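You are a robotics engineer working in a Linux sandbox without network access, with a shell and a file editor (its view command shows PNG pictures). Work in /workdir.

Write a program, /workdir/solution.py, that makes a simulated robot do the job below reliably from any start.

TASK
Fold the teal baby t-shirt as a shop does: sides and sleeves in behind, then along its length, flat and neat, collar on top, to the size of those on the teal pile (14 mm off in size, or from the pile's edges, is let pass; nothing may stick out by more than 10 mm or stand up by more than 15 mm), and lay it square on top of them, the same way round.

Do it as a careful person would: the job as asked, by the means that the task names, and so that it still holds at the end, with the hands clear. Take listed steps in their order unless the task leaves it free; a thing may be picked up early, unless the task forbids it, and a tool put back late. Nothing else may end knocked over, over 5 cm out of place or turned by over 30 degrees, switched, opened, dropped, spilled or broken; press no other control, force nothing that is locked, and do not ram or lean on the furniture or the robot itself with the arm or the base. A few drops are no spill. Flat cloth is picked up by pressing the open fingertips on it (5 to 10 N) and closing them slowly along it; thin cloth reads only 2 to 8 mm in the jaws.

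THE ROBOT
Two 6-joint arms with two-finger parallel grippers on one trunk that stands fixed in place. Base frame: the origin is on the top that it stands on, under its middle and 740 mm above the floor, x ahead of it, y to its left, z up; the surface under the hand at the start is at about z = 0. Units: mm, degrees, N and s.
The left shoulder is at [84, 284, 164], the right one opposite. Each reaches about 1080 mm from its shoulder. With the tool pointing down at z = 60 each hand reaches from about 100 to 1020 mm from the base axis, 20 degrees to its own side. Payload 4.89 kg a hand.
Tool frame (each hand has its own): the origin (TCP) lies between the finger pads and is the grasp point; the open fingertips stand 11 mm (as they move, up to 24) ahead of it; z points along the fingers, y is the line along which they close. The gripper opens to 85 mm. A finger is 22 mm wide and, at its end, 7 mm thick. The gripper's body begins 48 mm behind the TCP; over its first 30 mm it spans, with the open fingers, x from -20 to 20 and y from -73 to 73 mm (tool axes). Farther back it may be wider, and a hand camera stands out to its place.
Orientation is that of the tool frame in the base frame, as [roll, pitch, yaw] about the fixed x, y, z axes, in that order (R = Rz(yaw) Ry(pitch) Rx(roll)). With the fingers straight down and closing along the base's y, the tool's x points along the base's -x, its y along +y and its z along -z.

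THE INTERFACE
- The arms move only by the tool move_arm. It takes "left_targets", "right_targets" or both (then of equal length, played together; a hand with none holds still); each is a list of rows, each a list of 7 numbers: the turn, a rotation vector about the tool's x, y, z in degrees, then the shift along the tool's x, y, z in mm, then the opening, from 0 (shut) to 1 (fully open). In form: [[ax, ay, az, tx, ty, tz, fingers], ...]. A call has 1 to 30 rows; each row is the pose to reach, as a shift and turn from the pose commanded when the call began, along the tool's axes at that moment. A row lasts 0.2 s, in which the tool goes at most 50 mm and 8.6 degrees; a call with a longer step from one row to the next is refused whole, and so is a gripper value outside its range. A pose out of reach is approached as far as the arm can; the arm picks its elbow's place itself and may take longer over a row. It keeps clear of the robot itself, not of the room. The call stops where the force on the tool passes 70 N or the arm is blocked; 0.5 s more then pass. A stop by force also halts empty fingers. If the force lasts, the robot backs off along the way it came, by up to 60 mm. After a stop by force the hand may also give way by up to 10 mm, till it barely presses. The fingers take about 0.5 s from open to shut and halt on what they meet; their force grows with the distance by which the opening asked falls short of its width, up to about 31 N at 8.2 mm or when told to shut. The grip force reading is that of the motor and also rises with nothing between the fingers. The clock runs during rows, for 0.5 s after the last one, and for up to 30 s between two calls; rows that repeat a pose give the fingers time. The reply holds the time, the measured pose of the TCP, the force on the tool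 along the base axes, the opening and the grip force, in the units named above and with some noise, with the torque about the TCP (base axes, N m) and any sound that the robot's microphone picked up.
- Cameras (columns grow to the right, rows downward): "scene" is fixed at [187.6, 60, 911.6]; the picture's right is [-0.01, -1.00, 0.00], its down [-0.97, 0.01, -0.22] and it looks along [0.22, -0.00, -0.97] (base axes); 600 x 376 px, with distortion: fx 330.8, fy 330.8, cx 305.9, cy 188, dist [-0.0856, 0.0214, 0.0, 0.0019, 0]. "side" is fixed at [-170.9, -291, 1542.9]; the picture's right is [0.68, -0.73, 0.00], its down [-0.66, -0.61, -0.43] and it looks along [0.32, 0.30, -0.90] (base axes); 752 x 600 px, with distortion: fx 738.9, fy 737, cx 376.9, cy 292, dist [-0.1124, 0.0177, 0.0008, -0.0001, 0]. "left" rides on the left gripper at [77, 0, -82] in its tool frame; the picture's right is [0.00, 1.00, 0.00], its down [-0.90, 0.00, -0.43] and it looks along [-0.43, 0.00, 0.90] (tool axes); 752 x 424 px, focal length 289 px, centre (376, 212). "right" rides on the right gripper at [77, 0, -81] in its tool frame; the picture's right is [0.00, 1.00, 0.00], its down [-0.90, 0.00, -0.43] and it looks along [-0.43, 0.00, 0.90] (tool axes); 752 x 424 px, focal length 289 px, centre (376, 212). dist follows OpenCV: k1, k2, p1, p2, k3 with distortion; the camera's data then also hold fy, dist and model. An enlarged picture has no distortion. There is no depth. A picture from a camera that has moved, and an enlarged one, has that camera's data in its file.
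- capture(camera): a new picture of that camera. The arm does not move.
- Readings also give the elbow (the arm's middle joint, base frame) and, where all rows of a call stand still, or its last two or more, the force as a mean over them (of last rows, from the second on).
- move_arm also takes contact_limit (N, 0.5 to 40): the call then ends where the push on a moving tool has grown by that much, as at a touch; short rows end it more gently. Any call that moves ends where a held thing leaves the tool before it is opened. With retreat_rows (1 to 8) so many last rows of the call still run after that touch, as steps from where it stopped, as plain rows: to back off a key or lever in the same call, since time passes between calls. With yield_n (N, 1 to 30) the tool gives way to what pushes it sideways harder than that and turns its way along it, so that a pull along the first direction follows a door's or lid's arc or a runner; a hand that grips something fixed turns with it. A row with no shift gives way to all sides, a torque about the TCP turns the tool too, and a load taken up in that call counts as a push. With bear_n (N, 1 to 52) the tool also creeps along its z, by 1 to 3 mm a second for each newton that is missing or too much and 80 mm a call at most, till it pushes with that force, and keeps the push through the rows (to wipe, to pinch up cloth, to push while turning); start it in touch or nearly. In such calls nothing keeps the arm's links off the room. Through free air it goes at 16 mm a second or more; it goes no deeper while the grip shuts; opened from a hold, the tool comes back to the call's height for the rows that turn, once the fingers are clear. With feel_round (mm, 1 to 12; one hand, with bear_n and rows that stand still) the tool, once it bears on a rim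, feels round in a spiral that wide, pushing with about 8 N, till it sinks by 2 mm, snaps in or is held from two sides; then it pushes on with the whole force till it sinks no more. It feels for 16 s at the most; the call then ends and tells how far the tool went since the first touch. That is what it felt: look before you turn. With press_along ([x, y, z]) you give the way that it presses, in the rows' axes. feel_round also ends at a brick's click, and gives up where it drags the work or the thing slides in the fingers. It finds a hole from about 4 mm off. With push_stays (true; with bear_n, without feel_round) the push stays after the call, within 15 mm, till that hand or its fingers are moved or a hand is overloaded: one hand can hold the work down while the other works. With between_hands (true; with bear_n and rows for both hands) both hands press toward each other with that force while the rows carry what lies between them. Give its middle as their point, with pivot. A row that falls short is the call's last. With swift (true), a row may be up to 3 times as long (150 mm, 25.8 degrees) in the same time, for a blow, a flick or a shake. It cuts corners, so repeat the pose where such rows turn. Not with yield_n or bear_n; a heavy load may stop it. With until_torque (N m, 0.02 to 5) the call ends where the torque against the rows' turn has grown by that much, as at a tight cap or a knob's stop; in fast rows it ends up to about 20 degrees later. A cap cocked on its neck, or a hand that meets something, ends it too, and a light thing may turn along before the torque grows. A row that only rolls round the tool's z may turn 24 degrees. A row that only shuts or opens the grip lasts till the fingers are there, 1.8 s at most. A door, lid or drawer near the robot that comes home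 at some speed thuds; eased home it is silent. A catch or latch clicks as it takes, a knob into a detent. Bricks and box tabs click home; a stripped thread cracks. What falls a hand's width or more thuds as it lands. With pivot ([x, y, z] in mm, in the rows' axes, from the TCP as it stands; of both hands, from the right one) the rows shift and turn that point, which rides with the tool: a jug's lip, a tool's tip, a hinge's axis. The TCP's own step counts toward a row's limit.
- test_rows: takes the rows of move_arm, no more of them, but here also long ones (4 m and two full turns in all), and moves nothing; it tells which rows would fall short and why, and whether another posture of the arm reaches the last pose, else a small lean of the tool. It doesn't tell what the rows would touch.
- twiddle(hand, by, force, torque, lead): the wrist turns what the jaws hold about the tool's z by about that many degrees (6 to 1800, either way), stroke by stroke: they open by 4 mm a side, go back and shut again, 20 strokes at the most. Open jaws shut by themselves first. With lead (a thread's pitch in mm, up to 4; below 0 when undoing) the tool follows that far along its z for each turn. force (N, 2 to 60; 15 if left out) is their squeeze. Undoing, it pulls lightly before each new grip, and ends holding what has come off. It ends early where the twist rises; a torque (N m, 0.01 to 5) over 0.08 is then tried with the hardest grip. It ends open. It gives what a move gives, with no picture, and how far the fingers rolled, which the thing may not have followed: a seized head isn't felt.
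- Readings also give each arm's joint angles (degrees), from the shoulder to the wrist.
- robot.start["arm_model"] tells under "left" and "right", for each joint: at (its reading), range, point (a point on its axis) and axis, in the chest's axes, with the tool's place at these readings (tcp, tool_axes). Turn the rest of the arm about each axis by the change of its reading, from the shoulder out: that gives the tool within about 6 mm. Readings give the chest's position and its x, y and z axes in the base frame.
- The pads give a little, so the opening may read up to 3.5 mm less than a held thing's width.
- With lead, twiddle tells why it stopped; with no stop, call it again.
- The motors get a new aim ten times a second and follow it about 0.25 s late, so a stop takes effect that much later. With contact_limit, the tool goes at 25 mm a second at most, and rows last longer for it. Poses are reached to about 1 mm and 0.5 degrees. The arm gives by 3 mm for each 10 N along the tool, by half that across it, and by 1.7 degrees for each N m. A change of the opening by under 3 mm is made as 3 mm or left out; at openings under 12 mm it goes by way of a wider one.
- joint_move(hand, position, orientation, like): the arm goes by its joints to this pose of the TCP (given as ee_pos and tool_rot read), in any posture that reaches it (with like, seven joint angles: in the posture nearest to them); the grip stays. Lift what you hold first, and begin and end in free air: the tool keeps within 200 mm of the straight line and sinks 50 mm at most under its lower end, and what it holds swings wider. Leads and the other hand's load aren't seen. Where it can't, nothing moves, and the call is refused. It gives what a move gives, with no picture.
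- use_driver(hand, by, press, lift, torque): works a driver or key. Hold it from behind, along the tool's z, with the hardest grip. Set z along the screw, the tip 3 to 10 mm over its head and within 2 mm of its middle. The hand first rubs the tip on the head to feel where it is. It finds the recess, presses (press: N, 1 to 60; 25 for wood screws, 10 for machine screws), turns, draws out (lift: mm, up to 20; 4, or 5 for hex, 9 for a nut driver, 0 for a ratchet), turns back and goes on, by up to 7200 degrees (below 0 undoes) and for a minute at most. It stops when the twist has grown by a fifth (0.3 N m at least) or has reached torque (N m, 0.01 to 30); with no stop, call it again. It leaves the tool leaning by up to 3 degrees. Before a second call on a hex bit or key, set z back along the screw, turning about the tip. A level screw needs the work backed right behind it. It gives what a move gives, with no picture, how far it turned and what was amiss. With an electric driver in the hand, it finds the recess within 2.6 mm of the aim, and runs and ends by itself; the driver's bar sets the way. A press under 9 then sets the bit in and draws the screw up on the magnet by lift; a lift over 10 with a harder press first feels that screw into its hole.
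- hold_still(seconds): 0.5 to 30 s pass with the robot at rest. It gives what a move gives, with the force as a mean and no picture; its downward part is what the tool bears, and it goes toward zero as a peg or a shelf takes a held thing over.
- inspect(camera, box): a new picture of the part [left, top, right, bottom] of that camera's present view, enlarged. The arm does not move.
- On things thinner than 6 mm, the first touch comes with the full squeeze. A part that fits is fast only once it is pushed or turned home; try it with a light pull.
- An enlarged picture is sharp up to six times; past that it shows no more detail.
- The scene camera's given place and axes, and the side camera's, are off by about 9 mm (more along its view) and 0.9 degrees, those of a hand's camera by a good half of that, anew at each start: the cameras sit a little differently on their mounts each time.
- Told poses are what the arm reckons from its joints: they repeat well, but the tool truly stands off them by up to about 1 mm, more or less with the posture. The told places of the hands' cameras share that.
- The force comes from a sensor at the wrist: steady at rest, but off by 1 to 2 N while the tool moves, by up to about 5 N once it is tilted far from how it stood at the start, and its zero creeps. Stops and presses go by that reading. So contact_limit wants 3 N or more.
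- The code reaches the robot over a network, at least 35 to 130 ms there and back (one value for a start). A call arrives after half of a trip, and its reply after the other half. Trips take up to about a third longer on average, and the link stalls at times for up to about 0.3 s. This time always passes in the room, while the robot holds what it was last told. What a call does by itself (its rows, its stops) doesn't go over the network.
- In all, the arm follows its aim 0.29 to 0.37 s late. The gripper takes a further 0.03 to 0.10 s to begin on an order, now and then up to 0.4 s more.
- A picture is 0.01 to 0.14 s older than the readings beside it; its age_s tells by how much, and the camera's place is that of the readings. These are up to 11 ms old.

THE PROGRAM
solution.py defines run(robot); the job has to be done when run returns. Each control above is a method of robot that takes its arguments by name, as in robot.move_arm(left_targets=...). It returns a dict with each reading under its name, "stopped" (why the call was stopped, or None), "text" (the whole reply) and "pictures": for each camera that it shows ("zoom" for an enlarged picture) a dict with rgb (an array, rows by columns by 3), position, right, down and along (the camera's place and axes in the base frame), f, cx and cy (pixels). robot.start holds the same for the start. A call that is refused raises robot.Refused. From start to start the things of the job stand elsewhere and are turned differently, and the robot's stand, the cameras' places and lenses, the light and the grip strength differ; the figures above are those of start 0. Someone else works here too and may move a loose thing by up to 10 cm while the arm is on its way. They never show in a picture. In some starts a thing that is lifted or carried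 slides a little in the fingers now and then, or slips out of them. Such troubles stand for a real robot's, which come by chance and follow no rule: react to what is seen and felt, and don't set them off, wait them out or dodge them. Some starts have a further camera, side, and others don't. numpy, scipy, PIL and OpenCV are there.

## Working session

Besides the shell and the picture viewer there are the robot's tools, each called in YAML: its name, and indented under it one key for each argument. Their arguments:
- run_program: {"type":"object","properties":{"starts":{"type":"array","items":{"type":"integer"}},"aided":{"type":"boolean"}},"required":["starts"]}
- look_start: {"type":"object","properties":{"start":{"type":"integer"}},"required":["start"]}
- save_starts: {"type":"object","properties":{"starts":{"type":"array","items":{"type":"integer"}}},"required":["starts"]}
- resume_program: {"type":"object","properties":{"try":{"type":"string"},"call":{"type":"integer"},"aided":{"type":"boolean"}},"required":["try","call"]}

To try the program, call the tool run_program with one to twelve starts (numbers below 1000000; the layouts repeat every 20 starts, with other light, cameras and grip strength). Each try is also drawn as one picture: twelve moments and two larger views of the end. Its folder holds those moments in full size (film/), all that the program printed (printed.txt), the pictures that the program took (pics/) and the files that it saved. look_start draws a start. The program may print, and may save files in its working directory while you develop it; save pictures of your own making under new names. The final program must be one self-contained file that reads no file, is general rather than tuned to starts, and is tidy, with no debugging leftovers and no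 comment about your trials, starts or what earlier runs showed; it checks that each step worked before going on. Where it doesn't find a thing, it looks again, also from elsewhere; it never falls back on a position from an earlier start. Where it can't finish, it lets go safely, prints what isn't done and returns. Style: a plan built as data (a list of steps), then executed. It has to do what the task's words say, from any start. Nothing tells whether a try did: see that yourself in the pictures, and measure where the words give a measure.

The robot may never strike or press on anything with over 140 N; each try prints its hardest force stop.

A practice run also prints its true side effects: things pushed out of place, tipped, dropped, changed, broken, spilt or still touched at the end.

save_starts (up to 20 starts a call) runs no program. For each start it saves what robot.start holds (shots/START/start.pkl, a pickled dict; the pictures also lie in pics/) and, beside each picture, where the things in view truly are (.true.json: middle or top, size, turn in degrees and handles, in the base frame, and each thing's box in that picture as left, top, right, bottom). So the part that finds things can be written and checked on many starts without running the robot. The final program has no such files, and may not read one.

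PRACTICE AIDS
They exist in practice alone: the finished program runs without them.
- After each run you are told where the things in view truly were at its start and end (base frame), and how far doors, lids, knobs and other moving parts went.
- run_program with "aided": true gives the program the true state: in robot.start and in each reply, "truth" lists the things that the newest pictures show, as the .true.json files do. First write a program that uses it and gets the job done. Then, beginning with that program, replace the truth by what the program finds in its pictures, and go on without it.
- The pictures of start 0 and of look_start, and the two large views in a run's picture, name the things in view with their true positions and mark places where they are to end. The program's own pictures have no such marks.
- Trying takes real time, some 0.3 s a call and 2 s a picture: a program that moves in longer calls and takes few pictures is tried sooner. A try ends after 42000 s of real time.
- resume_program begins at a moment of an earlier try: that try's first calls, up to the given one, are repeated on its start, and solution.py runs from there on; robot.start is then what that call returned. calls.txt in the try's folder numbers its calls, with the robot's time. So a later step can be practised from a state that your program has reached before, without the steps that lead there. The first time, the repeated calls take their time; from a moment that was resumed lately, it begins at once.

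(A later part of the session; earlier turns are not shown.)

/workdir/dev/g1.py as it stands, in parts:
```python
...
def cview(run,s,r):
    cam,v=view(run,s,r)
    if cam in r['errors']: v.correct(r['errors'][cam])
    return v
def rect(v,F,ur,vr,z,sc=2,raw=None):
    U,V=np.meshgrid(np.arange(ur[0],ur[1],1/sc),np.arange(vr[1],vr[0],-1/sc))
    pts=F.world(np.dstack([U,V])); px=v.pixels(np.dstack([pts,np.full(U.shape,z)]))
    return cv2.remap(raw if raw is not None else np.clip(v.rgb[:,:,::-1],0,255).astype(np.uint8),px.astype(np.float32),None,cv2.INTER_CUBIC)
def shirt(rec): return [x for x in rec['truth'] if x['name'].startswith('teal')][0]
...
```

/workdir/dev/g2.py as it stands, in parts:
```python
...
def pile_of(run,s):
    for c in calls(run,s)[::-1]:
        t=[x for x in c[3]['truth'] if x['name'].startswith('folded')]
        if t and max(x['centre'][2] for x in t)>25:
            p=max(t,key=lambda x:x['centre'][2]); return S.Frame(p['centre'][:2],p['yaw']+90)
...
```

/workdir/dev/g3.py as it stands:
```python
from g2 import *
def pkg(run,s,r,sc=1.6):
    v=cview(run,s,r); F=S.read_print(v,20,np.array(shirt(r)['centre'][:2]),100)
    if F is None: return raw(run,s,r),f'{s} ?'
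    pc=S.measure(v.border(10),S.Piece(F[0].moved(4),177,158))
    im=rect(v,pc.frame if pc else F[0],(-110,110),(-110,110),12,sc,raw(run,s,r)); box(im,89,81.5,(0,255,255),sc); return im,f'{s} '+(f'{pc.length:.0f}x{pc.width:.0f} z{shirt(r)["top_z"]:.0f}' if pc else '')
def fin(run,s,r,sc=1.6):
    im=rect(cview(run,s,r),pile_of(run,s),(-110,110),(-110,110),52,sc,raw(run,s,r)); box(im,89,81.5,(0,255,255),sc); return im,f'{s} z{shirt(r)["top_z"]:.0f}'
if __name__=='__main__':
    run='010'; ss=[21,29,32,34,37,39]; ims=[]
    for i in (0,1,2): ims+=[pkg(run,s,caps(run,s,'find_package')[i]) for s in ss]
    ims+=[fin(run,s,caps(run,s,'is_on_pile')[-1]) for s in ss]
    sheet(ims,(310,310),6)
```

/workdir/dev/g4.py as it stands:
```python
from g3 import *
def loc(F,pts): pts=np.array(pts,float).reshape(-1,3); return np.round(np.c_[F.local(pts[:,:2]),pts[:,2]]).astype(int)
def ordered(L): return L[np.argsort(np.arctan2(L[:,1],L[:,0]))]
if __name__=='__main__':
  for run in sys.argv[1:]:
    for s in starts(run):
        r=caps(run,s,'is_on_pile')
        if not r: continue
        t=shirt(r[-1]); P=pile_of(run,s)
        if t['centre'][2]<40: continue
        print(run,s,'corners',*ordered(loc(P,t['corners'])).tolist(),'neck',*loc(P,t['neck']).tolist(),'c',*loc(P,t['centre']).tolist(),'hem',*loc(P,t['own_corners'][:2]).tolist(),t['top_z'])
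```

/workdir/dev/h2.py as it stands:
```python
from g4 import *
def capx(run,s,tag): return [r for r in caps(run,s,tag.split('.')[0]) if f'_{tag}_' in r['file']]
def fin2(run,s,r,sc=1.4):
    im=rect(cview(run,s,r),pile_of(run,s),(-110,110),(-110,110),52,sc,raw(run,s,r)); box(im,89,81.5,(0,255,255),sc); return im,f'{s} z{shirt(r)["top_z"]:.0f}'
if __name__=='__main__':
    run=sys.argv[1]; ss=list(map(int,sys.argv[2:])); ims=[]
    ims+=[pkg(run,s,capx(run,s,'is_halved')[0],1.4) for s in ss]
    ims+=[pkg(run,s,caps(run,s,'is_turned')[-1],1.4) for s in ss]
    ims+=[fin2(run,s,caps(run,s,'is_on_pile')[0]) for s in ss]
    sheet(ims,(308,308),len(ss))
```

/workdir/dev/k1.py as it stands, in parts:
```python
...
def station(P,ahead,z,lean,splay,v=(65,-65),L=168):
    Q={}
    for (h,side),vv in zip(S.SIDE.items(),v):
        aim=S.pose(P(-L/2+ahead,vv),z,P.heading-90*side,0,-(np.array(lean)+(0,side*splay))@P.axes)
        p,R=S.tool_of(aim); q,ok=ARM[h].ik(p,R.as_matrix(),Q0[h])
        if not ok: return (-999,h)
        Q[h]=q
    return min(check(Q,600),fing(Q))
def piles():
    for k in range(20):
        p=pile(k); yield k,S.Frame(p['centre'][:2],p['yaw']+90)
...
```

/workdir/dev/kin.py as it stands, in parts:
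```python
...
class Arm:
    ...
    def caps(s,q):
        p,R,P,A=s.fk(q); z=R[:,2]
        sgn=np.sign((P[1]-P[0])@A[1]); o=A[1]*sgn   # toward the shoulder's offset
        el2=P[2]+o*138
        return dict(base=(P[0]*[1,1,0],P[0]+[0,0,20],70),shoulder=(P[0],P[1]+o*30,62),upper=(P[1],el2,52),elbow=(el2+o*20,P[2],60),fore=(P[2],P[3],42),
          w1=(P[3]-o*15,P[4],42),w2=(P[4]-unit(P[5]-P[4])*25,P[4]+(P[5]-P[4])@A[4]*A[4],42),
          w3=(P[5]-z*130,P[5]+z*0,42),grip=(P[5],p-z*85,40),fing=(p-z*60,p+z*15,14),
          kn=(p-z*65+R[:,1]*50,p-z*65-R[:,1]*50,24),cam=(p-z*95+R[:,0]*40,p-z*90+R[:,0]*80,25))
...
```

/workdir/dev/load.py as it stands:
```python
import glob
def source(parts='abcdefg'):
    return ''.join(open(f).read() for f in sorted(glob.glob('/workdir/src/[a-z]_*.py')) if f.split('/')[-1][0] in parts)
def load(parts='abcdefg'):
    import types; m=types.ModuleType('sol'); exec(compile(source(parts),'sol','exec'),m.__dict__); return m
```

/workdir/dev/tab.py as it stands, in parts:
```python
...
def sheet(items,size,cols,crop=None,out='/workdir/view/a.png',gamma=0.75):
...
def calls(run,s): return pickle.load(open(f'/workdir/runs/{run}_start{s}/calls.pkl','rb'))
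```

```bash
cd /workdir/dev; export OMP_NUM_THREADS=1; python - <<'E'
from g4 import *
for s in (13,2):
    r=caps('011',s,'_clear')[-1]
    for t in r['truth']: print(t)
E
cat ../start0/pics/000_scene.true.json 2>/dev/null | head -c 1500; ls ../shots | head -3; cat ../runs/011_start13/calls.txt | tail -30
```

```text
{'name': 'teal baby t-shirt', 'centre': [239.0, -270.0, 51.0], 'corners': [[313.0, -366.0, 44.0], [344.0, -218.0, 43.0], [186.0, -177.0, 43.0], [149.0, -327.0, 55.0]], 'top_z': 70.0, 'own_corners': [[335.0, -256.0, 54.0], [319.0, -317.0, 54.0], [247.0, -235.0, 55.0], [247.0, -288.0, 54.0]], 'lies_open': 0.3, 'neck': [308.0, -278.0, 52.0]}
{'name': 'folded teal baby t-shirt', 'centre': [241.0, -269.0, 30.0], 'size': [163.0, 178.0, 20.0], 'yaw': -101.0, 'tilt': 0, 'foot_top_z': [20.0, 40.0]}
{'name': 'folded teal baby t-shirt', 'centre': [238.0, -273.0, 10.0], 'size': [163.0, 178.0, 20.0], 'yaw': -104.0, 'tilt': 0, 'foot_top_z': [-2.0, 22.0]}
{'name': 'teal baby t-shirt', 'centre': [367.0, -370.0, 53.0], 'corners': [[310.0, -460.0, 49.0], [458.0, -434.0, 47.0], [437.0, -277.0, 49.0], [282.0, -310.0, 48.0]], 'top_z': 71.0, 'own_corners': [[447.0, -314.0, 50.0], [452.0, -387.0, 49.0], [363.0, -337.0, 63.0], [332.0, -338.0, 49.0]], 'lies_open': 0.28, 'neck': [443.0, -351.0, 55.0]}
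{'name': 'folded teal baby t-shirt', 'centre': [374.0, -366.0, 30.0], 'size': [163.0, 178.0, 20.0], 'yaw': -79.0, 'tilt': 0, 'foot_top_z': [20.0, 40.0]}
{'name': 'folded teal baby t-shirt', 'centre': [371.0, -358.0, 10.0], 'size': [163.0, 178.0, 20.0], 'yaw': -82.0, 'tilt': 0, 'foot_top_z': [-2.0, 22.0]}
0
1
10
80 137.2 s move_arm
81 138.3 s move_arm
82 140.6 s move_arm
83 140.6 s capture
84 143.4 s move_arm
85 143.5 s capture
86 146.1 s move_arm
87 146.1 s capture
88 146.3 s capture
89 147.4 s move_arm
90 149.6 s move_arm
91 151.1 s move_arm
92 154.6 s move_arm
93 157.1 s move_arm
94 160.3 s move_arm
95 160.4 s capture
96 164.6 s move_arm
97 166.9 s move_arm
98 170.4 s move_arm
99 170.4 s capture
100 174.1 s move_arm
101 175.4 s move_arm
102 176.9 s move_arm
103 178.3 s move_arm
104 179.2 s move_arm
105 180.3 s move_arm
106 180.3 s capture
107 183.9 s move_arm
108 183.9 s capture
109 185.6 s move_arm
```

```bash
cd /workdir/dev; grep -n "def lay" -A32 src_v10/e_job.py | head -120; cat v10.py; export OMP_NUM_THREADS=1; python g4.py 010 | cut -c1-200
```

```text
285:    def lay_on_pile(self):
286-        """Lift the folded shirt by its two shoulders, carry it hanging and lay it down on the pile, fold first."""
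287-        self.find_pile()
288-        rig, (frame, length, width) = self.rig, self.package
289-        local, grips = self.seen.seen_from(frame), {}
290-        for hand, side in SIDE.items():
291-            v = side * (width / 2 - 15)
292-            end = local.facing(0, 0.5).within((length / 2 - 35, length / 2 + 15), (side * 35, side * 95))
293-            if len(end) < 3:
294-                raise Trouble(f'the {hand} corner of the folded shirt is not to be made out')
295-            grips[hand] = grip_on(frame, np.median(end.points[np.argsort(abs(end.points[:, 1] - v))[:12], 0]), v, 0, -90 * side, PACKAGE)
296-        grips = take(rig, grips, self.seen, 8)
297-        spots = {hand: frame.local(grip.spot) for hand, grip in grips.items()}
298-        hang = np.mean([spot[0] for spot in spots.values()]) + length / 2
299-
300-        def through(stations, step):
301-            """Stations: over which frame, how far ahead of the fold's place, how high, the lean and the opening."""
302-            rig.move({hand: [pose(over.world(spots[hand] + (along - hang + opening / 2, 0)), z, over.heading - 90 * side,
303-                                  opening, -(np.array(lean) + (0, 5 * side)) @ over.axes)
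304-                             for over, along, z, lean, opening in stations] for hand, side in SIDE.items()}, step)
305-
306-        pile, top, wide = self.pile, self.pile_top, PACKAGE.span + 6
307-        high, back, down = top + hang + 40, np.array([38, 32]), np.array([8, 10])
308-        through([(frame, hang - 10, 45, (0, 0), 0), (frame, hang - 45, 110, (0, 0), 0),
309-                 (frame, hang - 65, high, (8, 0), 0)], 30)
310-        through([(pile, 70, high, (25, 28), 0)], 25)
311-        self.over_pile()
312-        through([(pile, -DRAG, high - 20, back, 0)]
313-                + [(pile, hang * np.sin(tilt) - DRAG, top + (hang - 3) * np.cos(tilt), back + (down - back) * f, 0)
314-                   for tilt, f in zip(np.radians([0, 20, 40, 55, 68]), (0, 0.1, 0.4, 0.65, 0.85))]
315-                + [(pile, hang, top + 14, down, 0)], 20)
316-        through([(pile, hang, top + 14 + opening / 14, down, opening) for opening in np.linspace(0, wide, 7)[1:]]
317-                + [(pile, hang, top + 75, down, wide)], 30)
_K = [0]
def _vary(robot):
    global TURN_FORCE
    _K[0] = k = int(abs(robot.start['pictures']['scene']['position'][0]) * 10) % 3
    TURN_FORCE = (4, 6, 8)[k]; _note('variant', k)
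def _pat(self, frame, spots, force):
    rig = self.rig
    for u, v in spots:
        aims = {h: pose(frame(u, v * s), 12, frame.heading - 90 * s, 24) for h, s in SIDE.items()}
        rig.travel({h: at_height(a, 42) for h, a in aims.items()}, 42)
        rig.move({h: [a] for h, a in aims.items()}, 15)
        rig.press({h: [a] for h, a in aims.items()}, force)
        rig.move({h: [at_height(a, 45)] for h, a in aims.items()}, 20)
def _halve(self):
    _side('side_strip', self.shirt(260, 0), 0, (-90,)); Job.halve(self)
def _turn(self):
    _side('side_half', self.package.frame.origin, 0, (-90,)); Job.turn_round(self)
def _lay(self):
    f = self.package.frame
    _side('side_turned', f.origin, 0, (-90, -130))
    _pat(self, f, [(-self.package.length / 2 + 20, 64)], (8, 15, 30)[_K[0]])
    _side('side_patted', f.origin, 0, (-90,))
    self.package = self.find_package(f)
    Job.lay_on_pile(self)
def _clear(self):
    pass
for _i, _f in ((4, _halve), (5, _turn), (6, _lay)): PLAN[_i] = PLAN[_i]._replace(act=_f)
010 21 corners [-90, -77, 47] [65, -84, 58] [74, 78, 43] [-81, 78, 49] neck [72, 8, 48] c [-10, -1, 52] hem [76, 38, 53] [67, -53, 53] 69.0
010 29 corners [-78, -81, 55] [74, -84, 50] [68, 86, 65] [-76, 83, 53] neck [78, 9, 53] c [-4, 0, 52] hem [73, 39, 56] [74, -45, 51] 71.0
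010 32 corners [-87, -74, 46] [63, -90, 56] [74, 85, 44] [-76, 89, 45] neck [75, 6, 44] c [-6, 2, 51] hem [74, 48, 53] [63, -53, 54] 73.0
010 34 corners [-90, -79, 51] [60, -84, 60] [58, 89, 66] [-89, 76, 47] neck [66, 14, 45] c [-12, 1, 51] hem [61, 34, 53] [61, -46, 55] 69.0
010 37 corners [-86, -81, 42] [69, -85, 54] [67, 82, 44] [-79, 80, 48] neck [71, 6, 48] c [-10, 1, 52] hem [70, 39, 52] [70, -48, 51] 71.0
010 39 corners [-81, -83, 57] [75, -84, 46] [73, 85, 45] [-80, 70, 51] neck [74, 9, 54] c [-7, -3, 52] hem [80, 48, 52] [74, -46, 55] 72.0
```

```bash
cd /workdir/dev; grep -A3 "lay_on_pile" ../runs/011_start2/log.txt | cut -c1-220 | tail -60
```

```text
[66 lay_on_pile.measure_pile] t=124.6 wall=2151 rows=10 stop=None
     l [330.0, 299.8, 210.9] [-179.8, 0.1, 134.9] F [0.1, -0.6, -0.5] w 85.1 q [-3.2, -31.5, 0.0, 132.3, 100.7, 89.8, -48.3]
     r [370.9, -307.4, 183.4] [179.9, -12.9, -89.8] F [-1.3, -0.2, -0.1] w 84.7 q [5.8, -18.9, 0.0, 130.6, 110.2, 102.8, -84.2]
<67 lay_on_pile.measure_pile right> [{'centre': [333.0, 22.0, 11.0], 'top_z': 30.0, 'own_corners': [[420.0, 46.0, 10.0], [414.0, -20.0, 10.0], [352.0, 53.0, 22.0], [305.0, 64.0, 9.0]], 'lies_open': 0.29, 'neck': [414.0, 
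  -> read_print (F(364.0,-361.6,11.0), 36.8)
  -> read_print (F(364.0,-361.6,11.0), 36.6)
  -> measure (F(373.6,-366.5,10.8), 168.5, 153.5)
[68 lay_on_pile.take] t=127.4 wall=2162 rows=9 stop=None
     l [413.7, 81.3, 78.7] [-169.8, -0.3, 84.8] F [0.6, -0.3, 0.5] w 46.4 q [26.1, 13.7, 0.0, 114.6, 118.7, 86.6, -69.3]
     r [395.5, -52.0, 81.1] [169.8, 0.0, -95.4] F [-0.1, 0.1, -0.3] w 45.6 q [29.1, 13.7, 0.0, 114.6, 119.9, 84.3, -55.9]
<69 lay_on_pile.take left> [{'centre': [333.0, 22.0, 11.0], 'top_z': 30.0, 'own_corners': [[420.0, 46.0, 10.0], [414.0, -20.0, 10.0], [352.0, 53.0, 22.0], [305.0, 64.0, 9.0]], 'lies_open': 0.29, 'neck': [414.0, 14.0, 7.0
<70 lay_on_pile.take right> [{'centre': [333.0, 22.0, 11.0], 'top_z': 30.0, 'own_corners': [[420.0, 46.0, 10.0], [414.0, -20.0, 10.0], [352.0, 53.0, 22.0], [305.0, 64.0, 9.0]], 'lies_open': 0.29, 'neck': [414.0, 14.0, 7.
[71 lay_on_pile.take] t=128.9 wall=2194 rows=2 stop=None
     l [413.8, 80.8, 32.6] [-170.0, 0.2, 84.8] F [0.7, -0.3, 0.3] w 46.4 q [26.0, 18.2, 0.0, 117.4, 126.4, 86.3, -69.5]
     r [396.0, -52.0, 32.2] [170.1, 0.0, -95.4] F [-0.5, 0.3, 0.4] w 45.6 q [29.2, 18.6, 0.0, 117.4, 127.8, 84.4, -55.8]
[72 take.press] t=130.5 wall=2283 rows=4 stop=None
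--
[74 lay_on_pile.lift] t=136.6 wall=2781 rows=9 stop=None
     l [325.5, 91.2, 227.1] [-171.9, 4.8, 85.0] F [0.5, -1.1, -0.1] w 5.3 q [28.0, -8.6, 0.0, 114.7, 100.5, 82.5, -67.6]
     r [308.2, -45.7, 227.4] [171.8, 4.7, -95.9] F [0.2, 0.8, -1.0] w 7.6 q [34.1, -6.2, 0.0, 113.2, 103.7, 81.2, -50.6]
[75 lay_on_pile.bring] t=140.7 wall=3092 rows=16 stop=None
     l [355.8, -288.9, 224.8] [-151.8, 32.0, 108.9] F [-0.7, -1.0, -0.9] w 5.3 q [45.5, 28.9, 0.0, 84.9, 130.1, 51.1, -28.1]
     r [376.9, -424.5, 225.6] [153.6, -22.1, -74.1] F [-1.6, 1.4, -0.1] w 7.2 q [-4.4, -10.5, 0.0, 118.5, 88.1, 118.0, -100.1]
<76 lay_on_pile.pile_has_moved left> [{'centre': [351.0, -374.0, 155.0], 'top_z': 245.0, 'own_corners': [[370.0, -317.0, 229.0], [378.0, -401.0, 201.0], [334.0, -344.0, 165.0], [351.0, -336.0, 124.0]], 'lies_open': 0.1, 
  -> read_print (F(364.9,-357.6,79.9), 36.7)
[77 lay_on_pile.lay] t=145.2 wall=3508 rows=16 stop=None
     l [404.6, -285.7, 81.7] [-171.8, 14.8, 102.0] F [-0.2, -0.4, 1.0] w 4.9 q [49.7, 41.2, 0.0, 77.2, 127.6, 75.8, -28.2]
     r [424.8, -423.2, 81.9] [171.9, -5.1, -78.8] F [-1.0, 0.0, -0.3] w 7.2 q [-16.3, -3.0, 0.0, 134.4, 126.5, 98.3, -116.8]
[78 lay_on_pile.lay] t=147.6 wall=3617 rows=8 stop=None
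     l [429.7, -282.7, 134.7] [-171.8, 14.8, 101.9] F [0.3, 0.0, -0.1] w 52.4 q [48.1, 39.4, 0.0, 71.8, 119.9, 75.5, -30.0]
     r [449.7, -418.8, 135.9] [172.1, -4.8, -78.8] F [-0.3, 0.9, -1.0] w 52.8 q [-14.9, -5.0, 0.0, 126.3, 116.2, 97.7, -115.4]
[79 is_on_pile.is_halved] t=151.4 wall=3630 rows=15 stop=None
```

```bash
cd /workdir/runs; for r in 008_start21 009_start21; do echo "=== $r"; grep -n "def lay_on_pile" -A40 $r/solution.py | sed -n 16,42p | cut -c1-170; done; cd ../dev;  export OMP_NUM_THREADS=1; python g4.py 009 | cut -c1-200
```

```text
=== 008_start21
803-        def through(stations, step):
804-            """Stations: over which frame, how far ahead of the fold's place, how high, the lean and the opening."""
805-            rig.move({hand: [pose(over.world(spots[hand] + (along - hang + opening / 2, 0)), z, over.heading - 90 * side,
806-                                  opening, -(np.array(lean) + (0, 5 * side)) @ over.axes)
807-                             for over, along, z, lean, opening in stations] for hand, side in SIDE.items()}, step)
808-
809-        pile, top, wide = self.pile, self.pile_top, PACKAGE.span + 6
810-        high, back, down = top + hang + 40, np.array([38, 32]), np.array([8, 10])
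811-        through([(frame, hang - 10, 45, (0, 0), 0), (frame, hang - 45, 110, (0, 0), 0),
812-                 (frame, hang - 65, high, (8, 0), 0)], 30)
813-        through([(pile, 70, high, (25, 28), 0)], 25)
814-        self.over_pile()
815-        through([(pile, -DRAG, high - 20, back, 0)]
816-                + [(pile, hang * np.sin(tilt) - DRAG, top + (hang - 3) * np.cos(tilt), back + (down - back) * f, 0)
817-                   for tilt, f in zip(np.radians([0, 20, 40, 55, 68]), (0, 0.1, 0.4, 0.65, 0.85))]
818-                + [(pile, hang, top + 14, down, 0)], 20)
819-        through([(pile, hang, top + 14 + opening / 14, down, opening) for opening in np.linspace(0, wide, 7)[1:]]
820-                + [(pile, hang, top + 75, down, wide)], 30)
821-
822-    def over_pile(self):
823-        pass
824-
825-    def hands_are_clear(self):
826-        return all(self.rig.pose(hand)[2] > 150 and self.rig.gap(hand) > 20 for hand in HANDS)
827-
828-    def clear_hands(self):
=== 009_start21
802-        def through(stations, step):
803-            """Stations: over which frame, how far ahead of the fold's place, how high, the lean and the opening."""
804-            rig.move({hand: [pose(over.world(spots[hand] + (along - hang + opening / 2, 0)), z, over.heading - 90 * side,
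805-                                  opening, -(np.array(lean) + (0, 5 * side)) @ over.axes)
806-                             for over, along, z, lean, opening in stations] for hand, side in SIDE.items()}, step)
807-
808-        pile, top, wide = self.pile, self.pile_top, PACKAGE.span + 6
809-        high, back, down = top + hang + 40, np.array([38, 32]), np.array([8, 10])
810-        through([(frame, hang - 10, 45, (0, 0), 0), (frame, hang - 45, 110, (0, 0), 0),
811-                 (frame, hang - 65, high, (8, 0), 0)], 30)
812-        through([(pile, 70, high, (25, 28), 0)], 25)
813-        self.over_pile()
814-        through([(pile, -DRAG, high - 20, back, 0)]
815-                + [(pile, hang * np.sin(tilt) - DRAG, top + (hang - 3) * np.cos(tilt), back + (down - back) * f, 0)
816-                   for tilt, f in zip(np.radians([0, 20, 40, 55, 68]), (0, 0.1, 0.4, 0.65, 0.85))]
817-                + [(pile, hang, top + 14, down, 0)], 20)
818-        through([(pile, hang, top + 14 + opening / 14, down, opening) for opening in np.linspace(0, wide, 7)[1:]]
819-                + [(pile, hang, top + 75, down, wide)], 30)
820-
821-    def over_pile(self):
822-        pass
823-
824-    def hands_are_clear(self):
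825-        return all(self.rig.pose(hand)[2] > 150 and self.rig.gap(hand) > 20 for hand in HANDS)
826-
827-    def clear_hands(self):
009 23 corners [-84, -65, 56] [60, -81, 56] [71, 80, 67] [-70, 79, 50] neck [75, 15, 45] c [-7, 4, 54] hem [76, 56, 52] [64, -41, 49] 77.0
009 29 corners [-81, -82, 53] [47, -79, 45] [69, 84, 47] [-81, 64, 59] neck [74, 7, 44] c [-10, -3, 54] hem [77, 51, 51] [54, -49, 52] 75.0
009 30 corners [-85, -71, 70] [64, -81, 53] [66, 81, 51] [-82, 73, 51] neck [74, 1, 45] c [-10, 0, 53] hem [75, 50, 50] [71, -46, 53] 75.0
009 37 corners [-84, -73, 64] [69, -83, 46] [71, 75, 43] [-82, 71, 56] neck [77, 2, 47] c [-9, -1, 53] hem [78, 39, 52] [74, -46, 56] 74.0
```

```bash
cd /workdir/dev; export OMP_NUM_THREADS=1; python - <<'E'
from h2 import *
ims=[]
for s in (2,4,6,15,18,13):
    for r in (caps('011',s,'is_on_pile')[0],caps('011',s,'_clear')[-1]):
        im=rect(cview('011',s,r),pile_of('011',s),(-10,110),(-110,110),55,2.1,raw('011',s,r)); ims.append((im,f'{s} z{shirt(r)["top_z"]:.0f}'))
sheet(ims[::2]+ims[1::2],(252,462),6)
E
```

```text
(no output)
```

View /workdir/view/a.png

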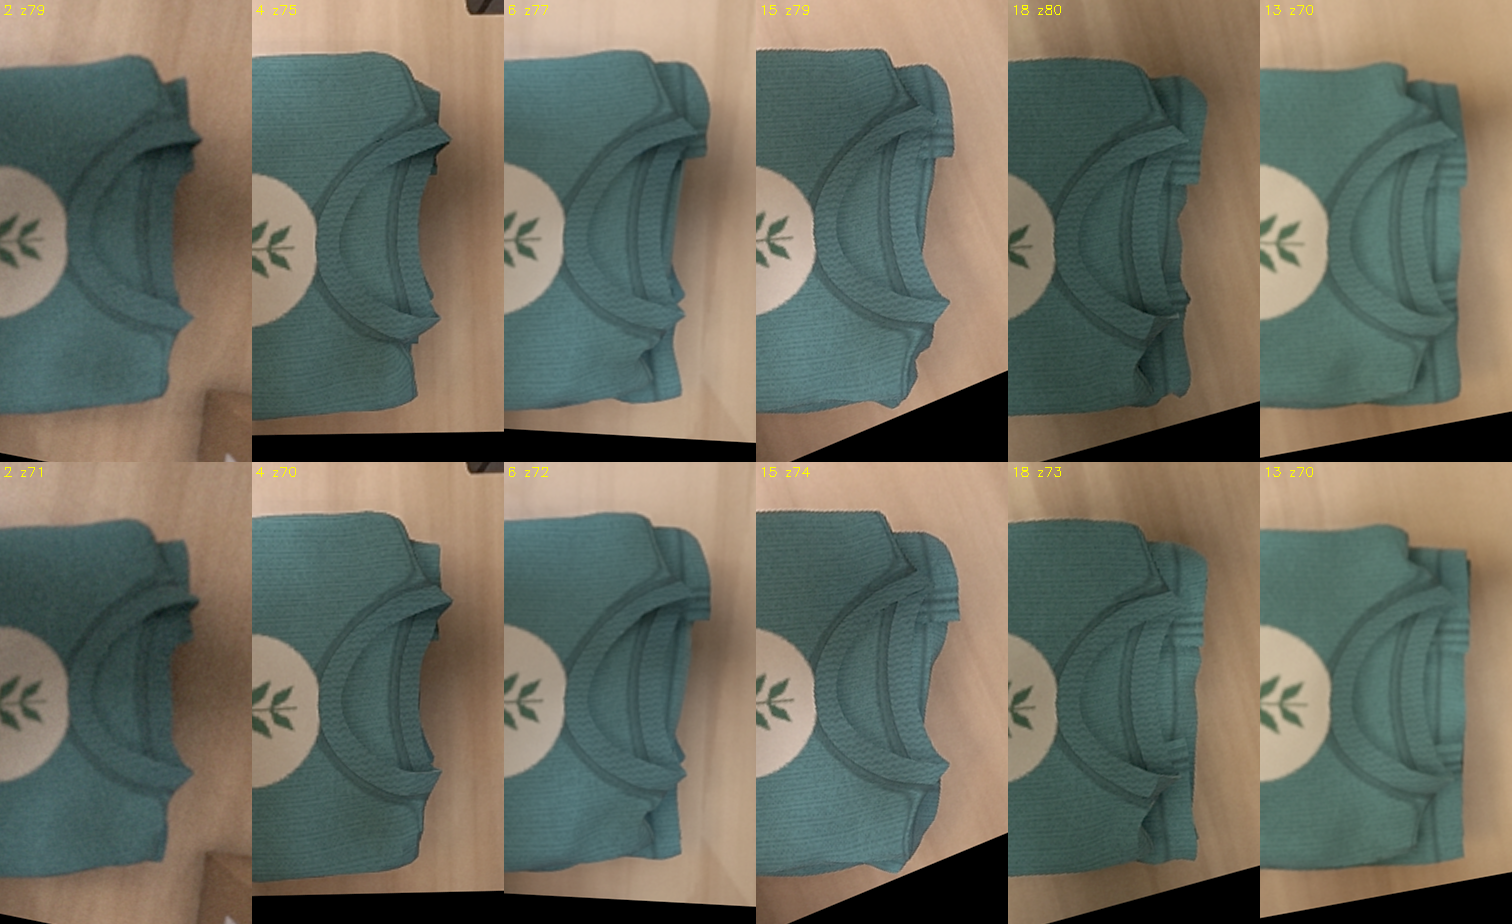

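```bash
cd /workdir/dev; export OMP_NUM_THREADS=1; time python k1.py 11 0 13 5 6; grep -A3 "lay_on_pile.lay\|lay_on_pile.bring" ../runs/011_start11/log.txt | cut -c1-200 | head -20; python - <<'E'
from g4 import *
for c in calls('011',11):
    if 'lay_on_pile.lay' in c[1]: print(c[3]['text'][:900])
E
```

```text
0 [ 273. -330.] -27.0
  ly 10  -30 rfing-shoulder   -30 rfing-shoulder   -29 rfing-shoulder   -29 rfing-shoulder   -28 rfing-shoulder 
  ly 20    0 rfing-shoulder    -4 rfing-shoulder    -7 rfing-shoulder    -9 rfing-shoulder   -11 rfing-shoulder 
  ly 26   11 rfing-shoulder     7 rfing-shoulder     3 rfing-shoulder     0 rfing-shoulder    -3 rfing-shoulder 
  ly 32   19 rfing-shoulder    15 rfing-shoulder    11 rfing-shoulder     7 rfing-shoulder     4 rfing-shoulder 
  ly 38   25 rfing-shoulder    21 rfing-shoulder    17 rfing-shoulder    14 rfing-shoulder    10 rfing-shoulder 
  ly 44   29 rfing-shoulder    26 rfing-shoulder    22 rfing-shoulder    19 rfing-shoulder    15 rfing-shoulder 
5 [ 252. -332.] 9.0
  ly 10  -61 Lfing-Rshoulder  -48 Lfing-Rshoulder  -33 Lfing-Rshoulder  -22 Lfing-Rshoulder  -15 Lfing-Rshoulder
  ly 20  -28 Lfing-Rshoulder  -13 Lfing-Rshoulder   -4 Lfing-Rshoulder    2 Lfing-Rshoulder    6 Lfing-Rshoulder
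  ly 26   -1 Lfing-Rshoulder    7 Lfing-Rshoulder   12 Lfing-Rshoulder   15 Lfing-Rshoulder   17 Lfing-Rshoulder
  ly 32   14 rfing-base        15 rfing-base        16 rfing-base        17 rfing-base        18 rfing-base     
  ly 38   14 rfing-base        15 rfing-base        16 rfing-base        17 rfing-base        18 rfing-base     
  ly 44   13 rfing-base        15 rfing-base        16 rfing-base        17 rfing-base        17 rfing-base     
6 [ 265. -357.] 3.0
  ly 10  -61 Lfing-Rshoulder  -43 Lfing-Rshoulder  -28 Lfing-Rshoulder  -18 Lfing-Rshoulder  -10 Lfing-Rshoulder
  ly 20  -25 Lfing-Rshoulder  -10 Lfing-Rshoulder    0 Lfing-Rshoulder    6 Lfing-Rshoulder   10 Lfing-Rshoulder
  ly 26    1 Lfing-Rshoulder   10 Lfing-Rshoulder   15 Lfing-Rshoulder   19 Lfing-Rshoulder   21 Lfing-Rshoulder
  ly 32   18 rfing-base        20 rfing-base        21 rfing-base        22 rfing-base        23 rfing-base     
  ly 38   18 rfing-base        19 rfing-base        21 rfing-base        22 rfing-base        22 rfing-base     
  ly 44   18 rfing-base        19 rfing-base        20 rfing-base        21 rfing-base        22 rfing-base     
11 [ 189. -210.] -11.0
  ly 10  -12 rfing-shoulder   -26 rfing-shoulder   -36 rfing-shoulder   -43 rfing-shoulder   -48 rfing-shoulder 
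  ly 20   18 rfing-shoulder     4 rfing-shoulder    -7 rfing-shoulder   -16 rfing-shoulder   -23 rfing-shoulder 
  ly 26   29 rfing-shoulder    17 rfing-shoulder     6 rfing-shoulder    -3 rfing-shoulder   -11 rfing-shoulder 
  ly 32   38 rfing-shoulder    27 rfing-shoulder    17 rfing-shoulder     8 rfing-shoulder     0 rfing-shoulder 
  ly 38   44 rfing-shoulder    35 rfing-shoulder    25 rfing-shoulder    17 rfing-shoulder     9 rfing-shoulder 
  ly 44   38 Lgrip-Rw3         39 Lgrip-Rw3         32 rfing-shoulder    24 rfing-shoulder    17 rfing-shoulder 
13 [ 241. -269.] -11.0
  ly 10  -25 rfing-shoulder   -26 rfing-shoulder   -26 rfing-shoulder   -26 rfing-shoulder   -25 rfing-shoulder 
  ly 20    5 rfing-shoulder     0 rfing-shoulder    -3 rfing-shoulder    -6 rfing-shoulder    -8 rfing-shoulder 
  ly 26   16 rfing-shoulder    11 rfing-shoulder     7 rfing-shoulder     3 rfing-shoulder     0 rfing-shoulder 
  ly 32   24 rfing-shoulder    19 rfing-shoulder    15 rfing-shoulder    11 rfing-shoulder     8 rfing-shoulder 
  ly 38   30 rfing-shoulder    25 rfing-shoulder    21 rfing-shoulder    18 rfing-shoulder    14 rfing-shoulder 
  ly 44   34 rfing-shoulder    30 rfing-shoulder    26 rfing-shoulder    23 rfing-shoulder    19 rfing-shoulder 
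[93 lay_on_pile.bring] t=163.5 wall=3638 rows=11 stop=None
     l [199.6, -130.6, 225.5] [-151.8, 31.7, 88.3] F [-0.7, 1.6, -1.8] w 7.1 q [44.6, 5.9, 0.0, 110.7, 114.2, 48.7, -56.2]
     r [170.7, -269.0, 226.9] [153.7, -22.1, -94.7] F [-0.1, 0.8, 1.3] w 7.8 q [19.9, -25.5, 0.0, 125.1, 66.3, 97.1, -58.1]
<94 lay_on_pile.pile_has_moved left> [{'centre': [167.0, -208.0, 155.0], 'top_z': 243.0, 'own_corners': [[197.0, -177.0, 232.0], [182.0, -250.0, 203.0], [175.0, -179.0, 156.0], [170.0, -223.0, 157.0]]
--
[95 lay_on_pile.lay] t=165.5 wall=3750 rows=17 stop=None
     l [129.5, -116.1, 184.0] [-136.1, 33.9, 94.0] F [-0.9, 1.4, -0.5] w 7.1 q [45.7, 7.4, 0.0, 119.2, 113.2, 37.9, -60.9]
     r [101.4, -256.1, 203.4] [139.3, -24.9, -90.6] F [2.9, 0.5, 2.5] w 7.8 q [24.7, -22.4, 0.0, 129.4, 60.4, 90.5, -55.1]
  !! let_go Trouble('the left hand cannot reach its place')
t: 165.5
left_ee_pos: [129.5, -116.1, 184.0]
left_tool_rot: [-136.1, 33.9, 94.0]
left_wrist_force: [-0.9, 1.4, -0.5]
left_moment: [-0.22, -0.05, 0.26]
left_grip_width: 7.1
left_finger_force: 10.8
left_joint angles: [45.7, 7.4, 0.0, 119.2, 113.2, 37.9, -60.9]
left_elbow: [92.9, 376.0, 585.9]
right_ee_pos: [101.4, -256.1, 203.4]
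right_tool_rot: [139.3, -24.9, -90.6]
right_wrist_force: [2.9, 0.5, 2.5]
right_moment: [0.12, -0.35, 0.11]
right_grip_width: 7.8
right_finger_force: 27.5
right_joint angles: [24.7, -22.4, 0.0, 129.4, 60.4, 90.5, -55.1]
right_elbow: [-89.9, -480.8, 557.1]
right hand out of reach, approached as far as the arm can: row 5 (row 5: the arm would meet the robot's body; short by 17.0 mm and 0.0 degrees)
left joints allow a turn about the tool's z of: [110.0, -230.0]
right joints allow a turn about the tool's z of: [10.0, -60.0]
the right upper arm leant on something, up to
real	0m8.604s
user	0m8.213s
sys	0m0.274s
```

```bash
cd /workdir/dev; export OMP_NUM_THREADS=1; python - <<'E'
from k1 import *
for k,P in piles():
    tip=P(-84-6,-65); tl=P(-90,65)
    print('%2d'%k,np.round(P.origin),'%4.0f'%P.heading,'d %3.0f %3.0f'%(np.hypot(*(tip-(60,-420))),np.hypot(*(tl-(60,-420)))),*['%4d %-15s'%station(P,-6,170,np.array((22,38))*f,5) for f in (0,0.33,0.66,1,1.2)])
E
```

```text
 0 [ 273. -330.]  -27 d 126 249 -999 right            -19 rfing-shoulder    10 rfing-shoulder    21 rfing-shoulder    25 rfing-shoulder 
 1 [ 297. -384.]   19 d 182 147  -58 Lfing-Rshoulder  -36 Lfing-Rshoulder   -3 Lcam-Rshoulder    18 Lcam-Rshoulder    37 Lcam-Rshoulder 
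 2 [ 374. -366.]   11 d 240 236   20 relbow-pole       50 Lw3-Rw1           60 Lgrip-Rw3         46 Lgrip-Rw3         37 Lgrip-Rw3      
 3 [ 366. -380.]  -28 d 198 293   -9 relbow-pole       56 lw3-shelf         60 Lgrip-Rw3         46 Lgrip-Rw3         32 lw1-wall       
 4 [ 287. -335.]   -1 d 138 205 -999 right            -19 Lfing-Rshoulder   38 rfing-base        40 rfing-base        37 Lgrip-Rw3      
 5 [ 252. -332.]    9 d 114 166 -999 right            -41 Lfing-Rshoulder   -4 Lfing-Rshoulder   15 rfing-base        15 rfing-base     
 6 [ 265. -357.]    3 d 119 166 -999 right            -49 Lfing-Rshoulder   -2 Lfing-Rshoulder   19 rfing-base        20 rfing-base     
 7 [ 314. -338.]    9 d 175 204  -59 relbow-pole        3 Lfing-Rshoulder   48 Lkn-Rshoulder     46 Lgrip-Rw3         37 Lgrip-Rw3      
 8 [ 274. -328.]    9 d 136 183 -999 right            -48 Lfing-Rshoulder   23 Lfing-Rshoulder   37 rfing-base        37 Lgrip-Rw3      
 9 [ 413. -284.]   26 d 303 289   37 Lw3-Rw2           55 Lw3-Rw1           60 Lgrip-Rw3         46 Lgrip-Rw3         37 Lgrip-Rw3      
10 [ 301. -342.]  -23 d 143 252 -999 right             11 rfing-shoulder    36 rfing-shoulder    46 Lgrip-Rw3         37 Lgrip-Rw3      
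11 [ 189. -210.]  -11 d 166 296  -35 rfing-shoulder    12 relbow-rwall      27 rfing-shoulder    35 rfing-shoulder    37 Lgrip-Rw3      
12 [ 290. -345.]   -5 d 136 208 -999 right            -16 Lfing-Rshoulder   37 rfing-base        38 rfing-base        37 Lgrip-Rw3      
13 [ 241. -269.]  -11 d 132 255 -999 right            -13 rfing-shoulder    14 rfing-shoulder    25 rfing-shoulder    29 rfing-shoulder 
14 [ 363. -311.]  -37 d 222 345   59 rkn-shoulder      47 lw3-shelf         60 Lgrip-Rw3         29 lw3-wall           3 lw3-wall       
15 [ 303. -371.]  -23 d 137 235 -999 right              8 rfing-shoulder    35 rfing-shoulder    40 rfing-base        37 Lgrip-Rw3      
16 [ 288. -249.]   23 d 187 229  -12 Lfing-Rshoulder   35 Lkn-Rshoulder     60 Lgrip-Rw3         46 Lgrip-Rw3         37 Lgrip-Rw3      
17 [ 320. -308.]   29 d 213 195  -29 Lfing-Rshoulder   20 Lfing-Rshoulder   46 Lkn-Rshoulder     46 Lgrip-Rw3         37 Lgrip-Rw3      
18 [ 333. -271.]  -16 d 202 312   34 rfing-shoulder    68 Lgrip-Rgrip       60 Lgrip-Rw3         46 Lgrip-Rw3         37 Lgrip-Rw3      
19 [ 334. -258.]   -1 d 208 294   44 rfing-shoulder    68 Lgrip-Rgrip       60 Lgrip-Rw3         46 Lgrip-Rw3         37 Lgrip-Rw3      
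```

```bash
cd /workdir/dev; export OMP_NUM_THREADS=1; cp -r ../src src_v11; python - <<'E'
from k1 import *
for k,P in piles():
    print('%2d'%k,*['%4d %-15s'%station(P,118,70,l,5) for l in ((8,10),(8,0),(0,10),(-10,10),(-20,10),(-20,20),(-28,20))])
E
```

```text
 0   60 rkn-shoulder      34 rkn-shoulder      48 rkn-shoulder      34 rkn-shoulder      17 rw2-upper         22 rw2-upper       -999 right          
 1   48 Lw3-Rw1           41 Lw2-Rw1           37 Lkn-Rshoulder      2 Lkn-Rshoulder    -34 Lkn-Rshoulder   -999 right           -999 right          
 2   16 rfing-parcel      15 rfing-parcel      17 rfing-parcel      19 rfing-parcel      20 rfing-parcel      21 rfing-parcel       2 rw2-upper      
 3   23 lw1-wall          36 lw1-wall          52 lw1-wall          68 Lgrip-Rgrip       37 rw2-upper         54 rw2-upper         18 rw2-upper      
 4   68 Lgrip-Rgrip       59 lelbow-pole       67 Lkn-Rshoulder     41 Lkn-Rshoulder     13 Lkn-Rshoulder   -999 right           -999 right          
 5   40 Lkn-Rshoulder     17 Lkn-Rshoulder     16 Lkn-Rshoulder    -17 Lkn-Rshoulder    -26 relbow-pole     -999 right           -999 right          
 6   44 Lkn-Rshoulder     21 Lkn-Rshoulder     20 Lkn-Rshoulder    -14 Lkn-Rshoulder    -60 relbow-pole     -999 right           -999 right          
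 7   68 lshoulder-lwall   61 rkn-parcel        68 Lgrip-Rgrip       59 Lkn-Rshoulder     23 rw2-upper          9 rw2-upper       -999 right          
 8   68 Lgrip-Rgrip       47 Lkn-Rshoulder     46 Lkn-Rshoulder     16 Lkn-Rshoulder    -13 Lkn-Rshoulder   -999 right           -999 right          
 9   52 rkn-wall          38 rw3-wall          62 rkn-wall          62 Lw3-Rw1           56 Lw3-Rw1           61 Lw3-Rw1           56 rw2-upper      
10   68 Lgrip-Rgrip       59 lelbow-pole       68 Lgrip-Rgrip       53 rw2-upper         14 rw2-upper         23 rw2-upper       -999 right          
11   45 rkn-shoulder       6 rkn-shoulder      41 rkn-shoulder      44 rcam-base         28 rw2-upper         33 relbow-rwall      19 relbow-rwall   
12   68 Lgrip-Rgrip       56 lelbow-pole       65 lelbow-pole       42 Lkn-Rshoulder     15 Lkn-Rshoulder   -999 right           -999 right          
13   64 rkn-shoulder      37 rkn-shoulder      52 rkn-shoulder      39 rkn-shoulder      16 rw2-upper         25 rw2-upper       -999 right          
14   22 lw1-wall          40 lw1-wall          50 lw1-wall          68 Lgrip-Rgrip       55 rw2-upper         57 rcam-fore         45 rcam-fore      
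15   68 Lgrip-Rgrip       55 lelbow-pole       61 lelbow-pole       52 rw2-upper         13 rw2-upper         13 rw2-upper       -999 right          
16   68 Lgrip-Rgrip       68 lshoulder-lwall   68 Lgrip-Rgrip       68 Lgrip-Rgrip       28 rw2-upper         22 rw2-upper       -999 right          
17   61 Lw3-Rw1           54 Lw2-Rw1           54 Lw3-Rw1           44 Lw3-Rw1           30 Lw2-Rw2           18 rw2-upper       -999 right          
18   68 Lgrip-Rgrip       68 lshoulder-lwall   68 Lgrip-Rgrip       68 Lgrip-Rgrip       41 rw2-upper         64 Lgrip-Rgrip       34 rw2-upper      
19   68 Lgrip-Rgrip       68 lshoulder-lwall   68 Lgrip-Rgrip       68 Lgrip-Rgrip       43 rw2-upper         58 rw2-upper         21 rw2-upper      
```

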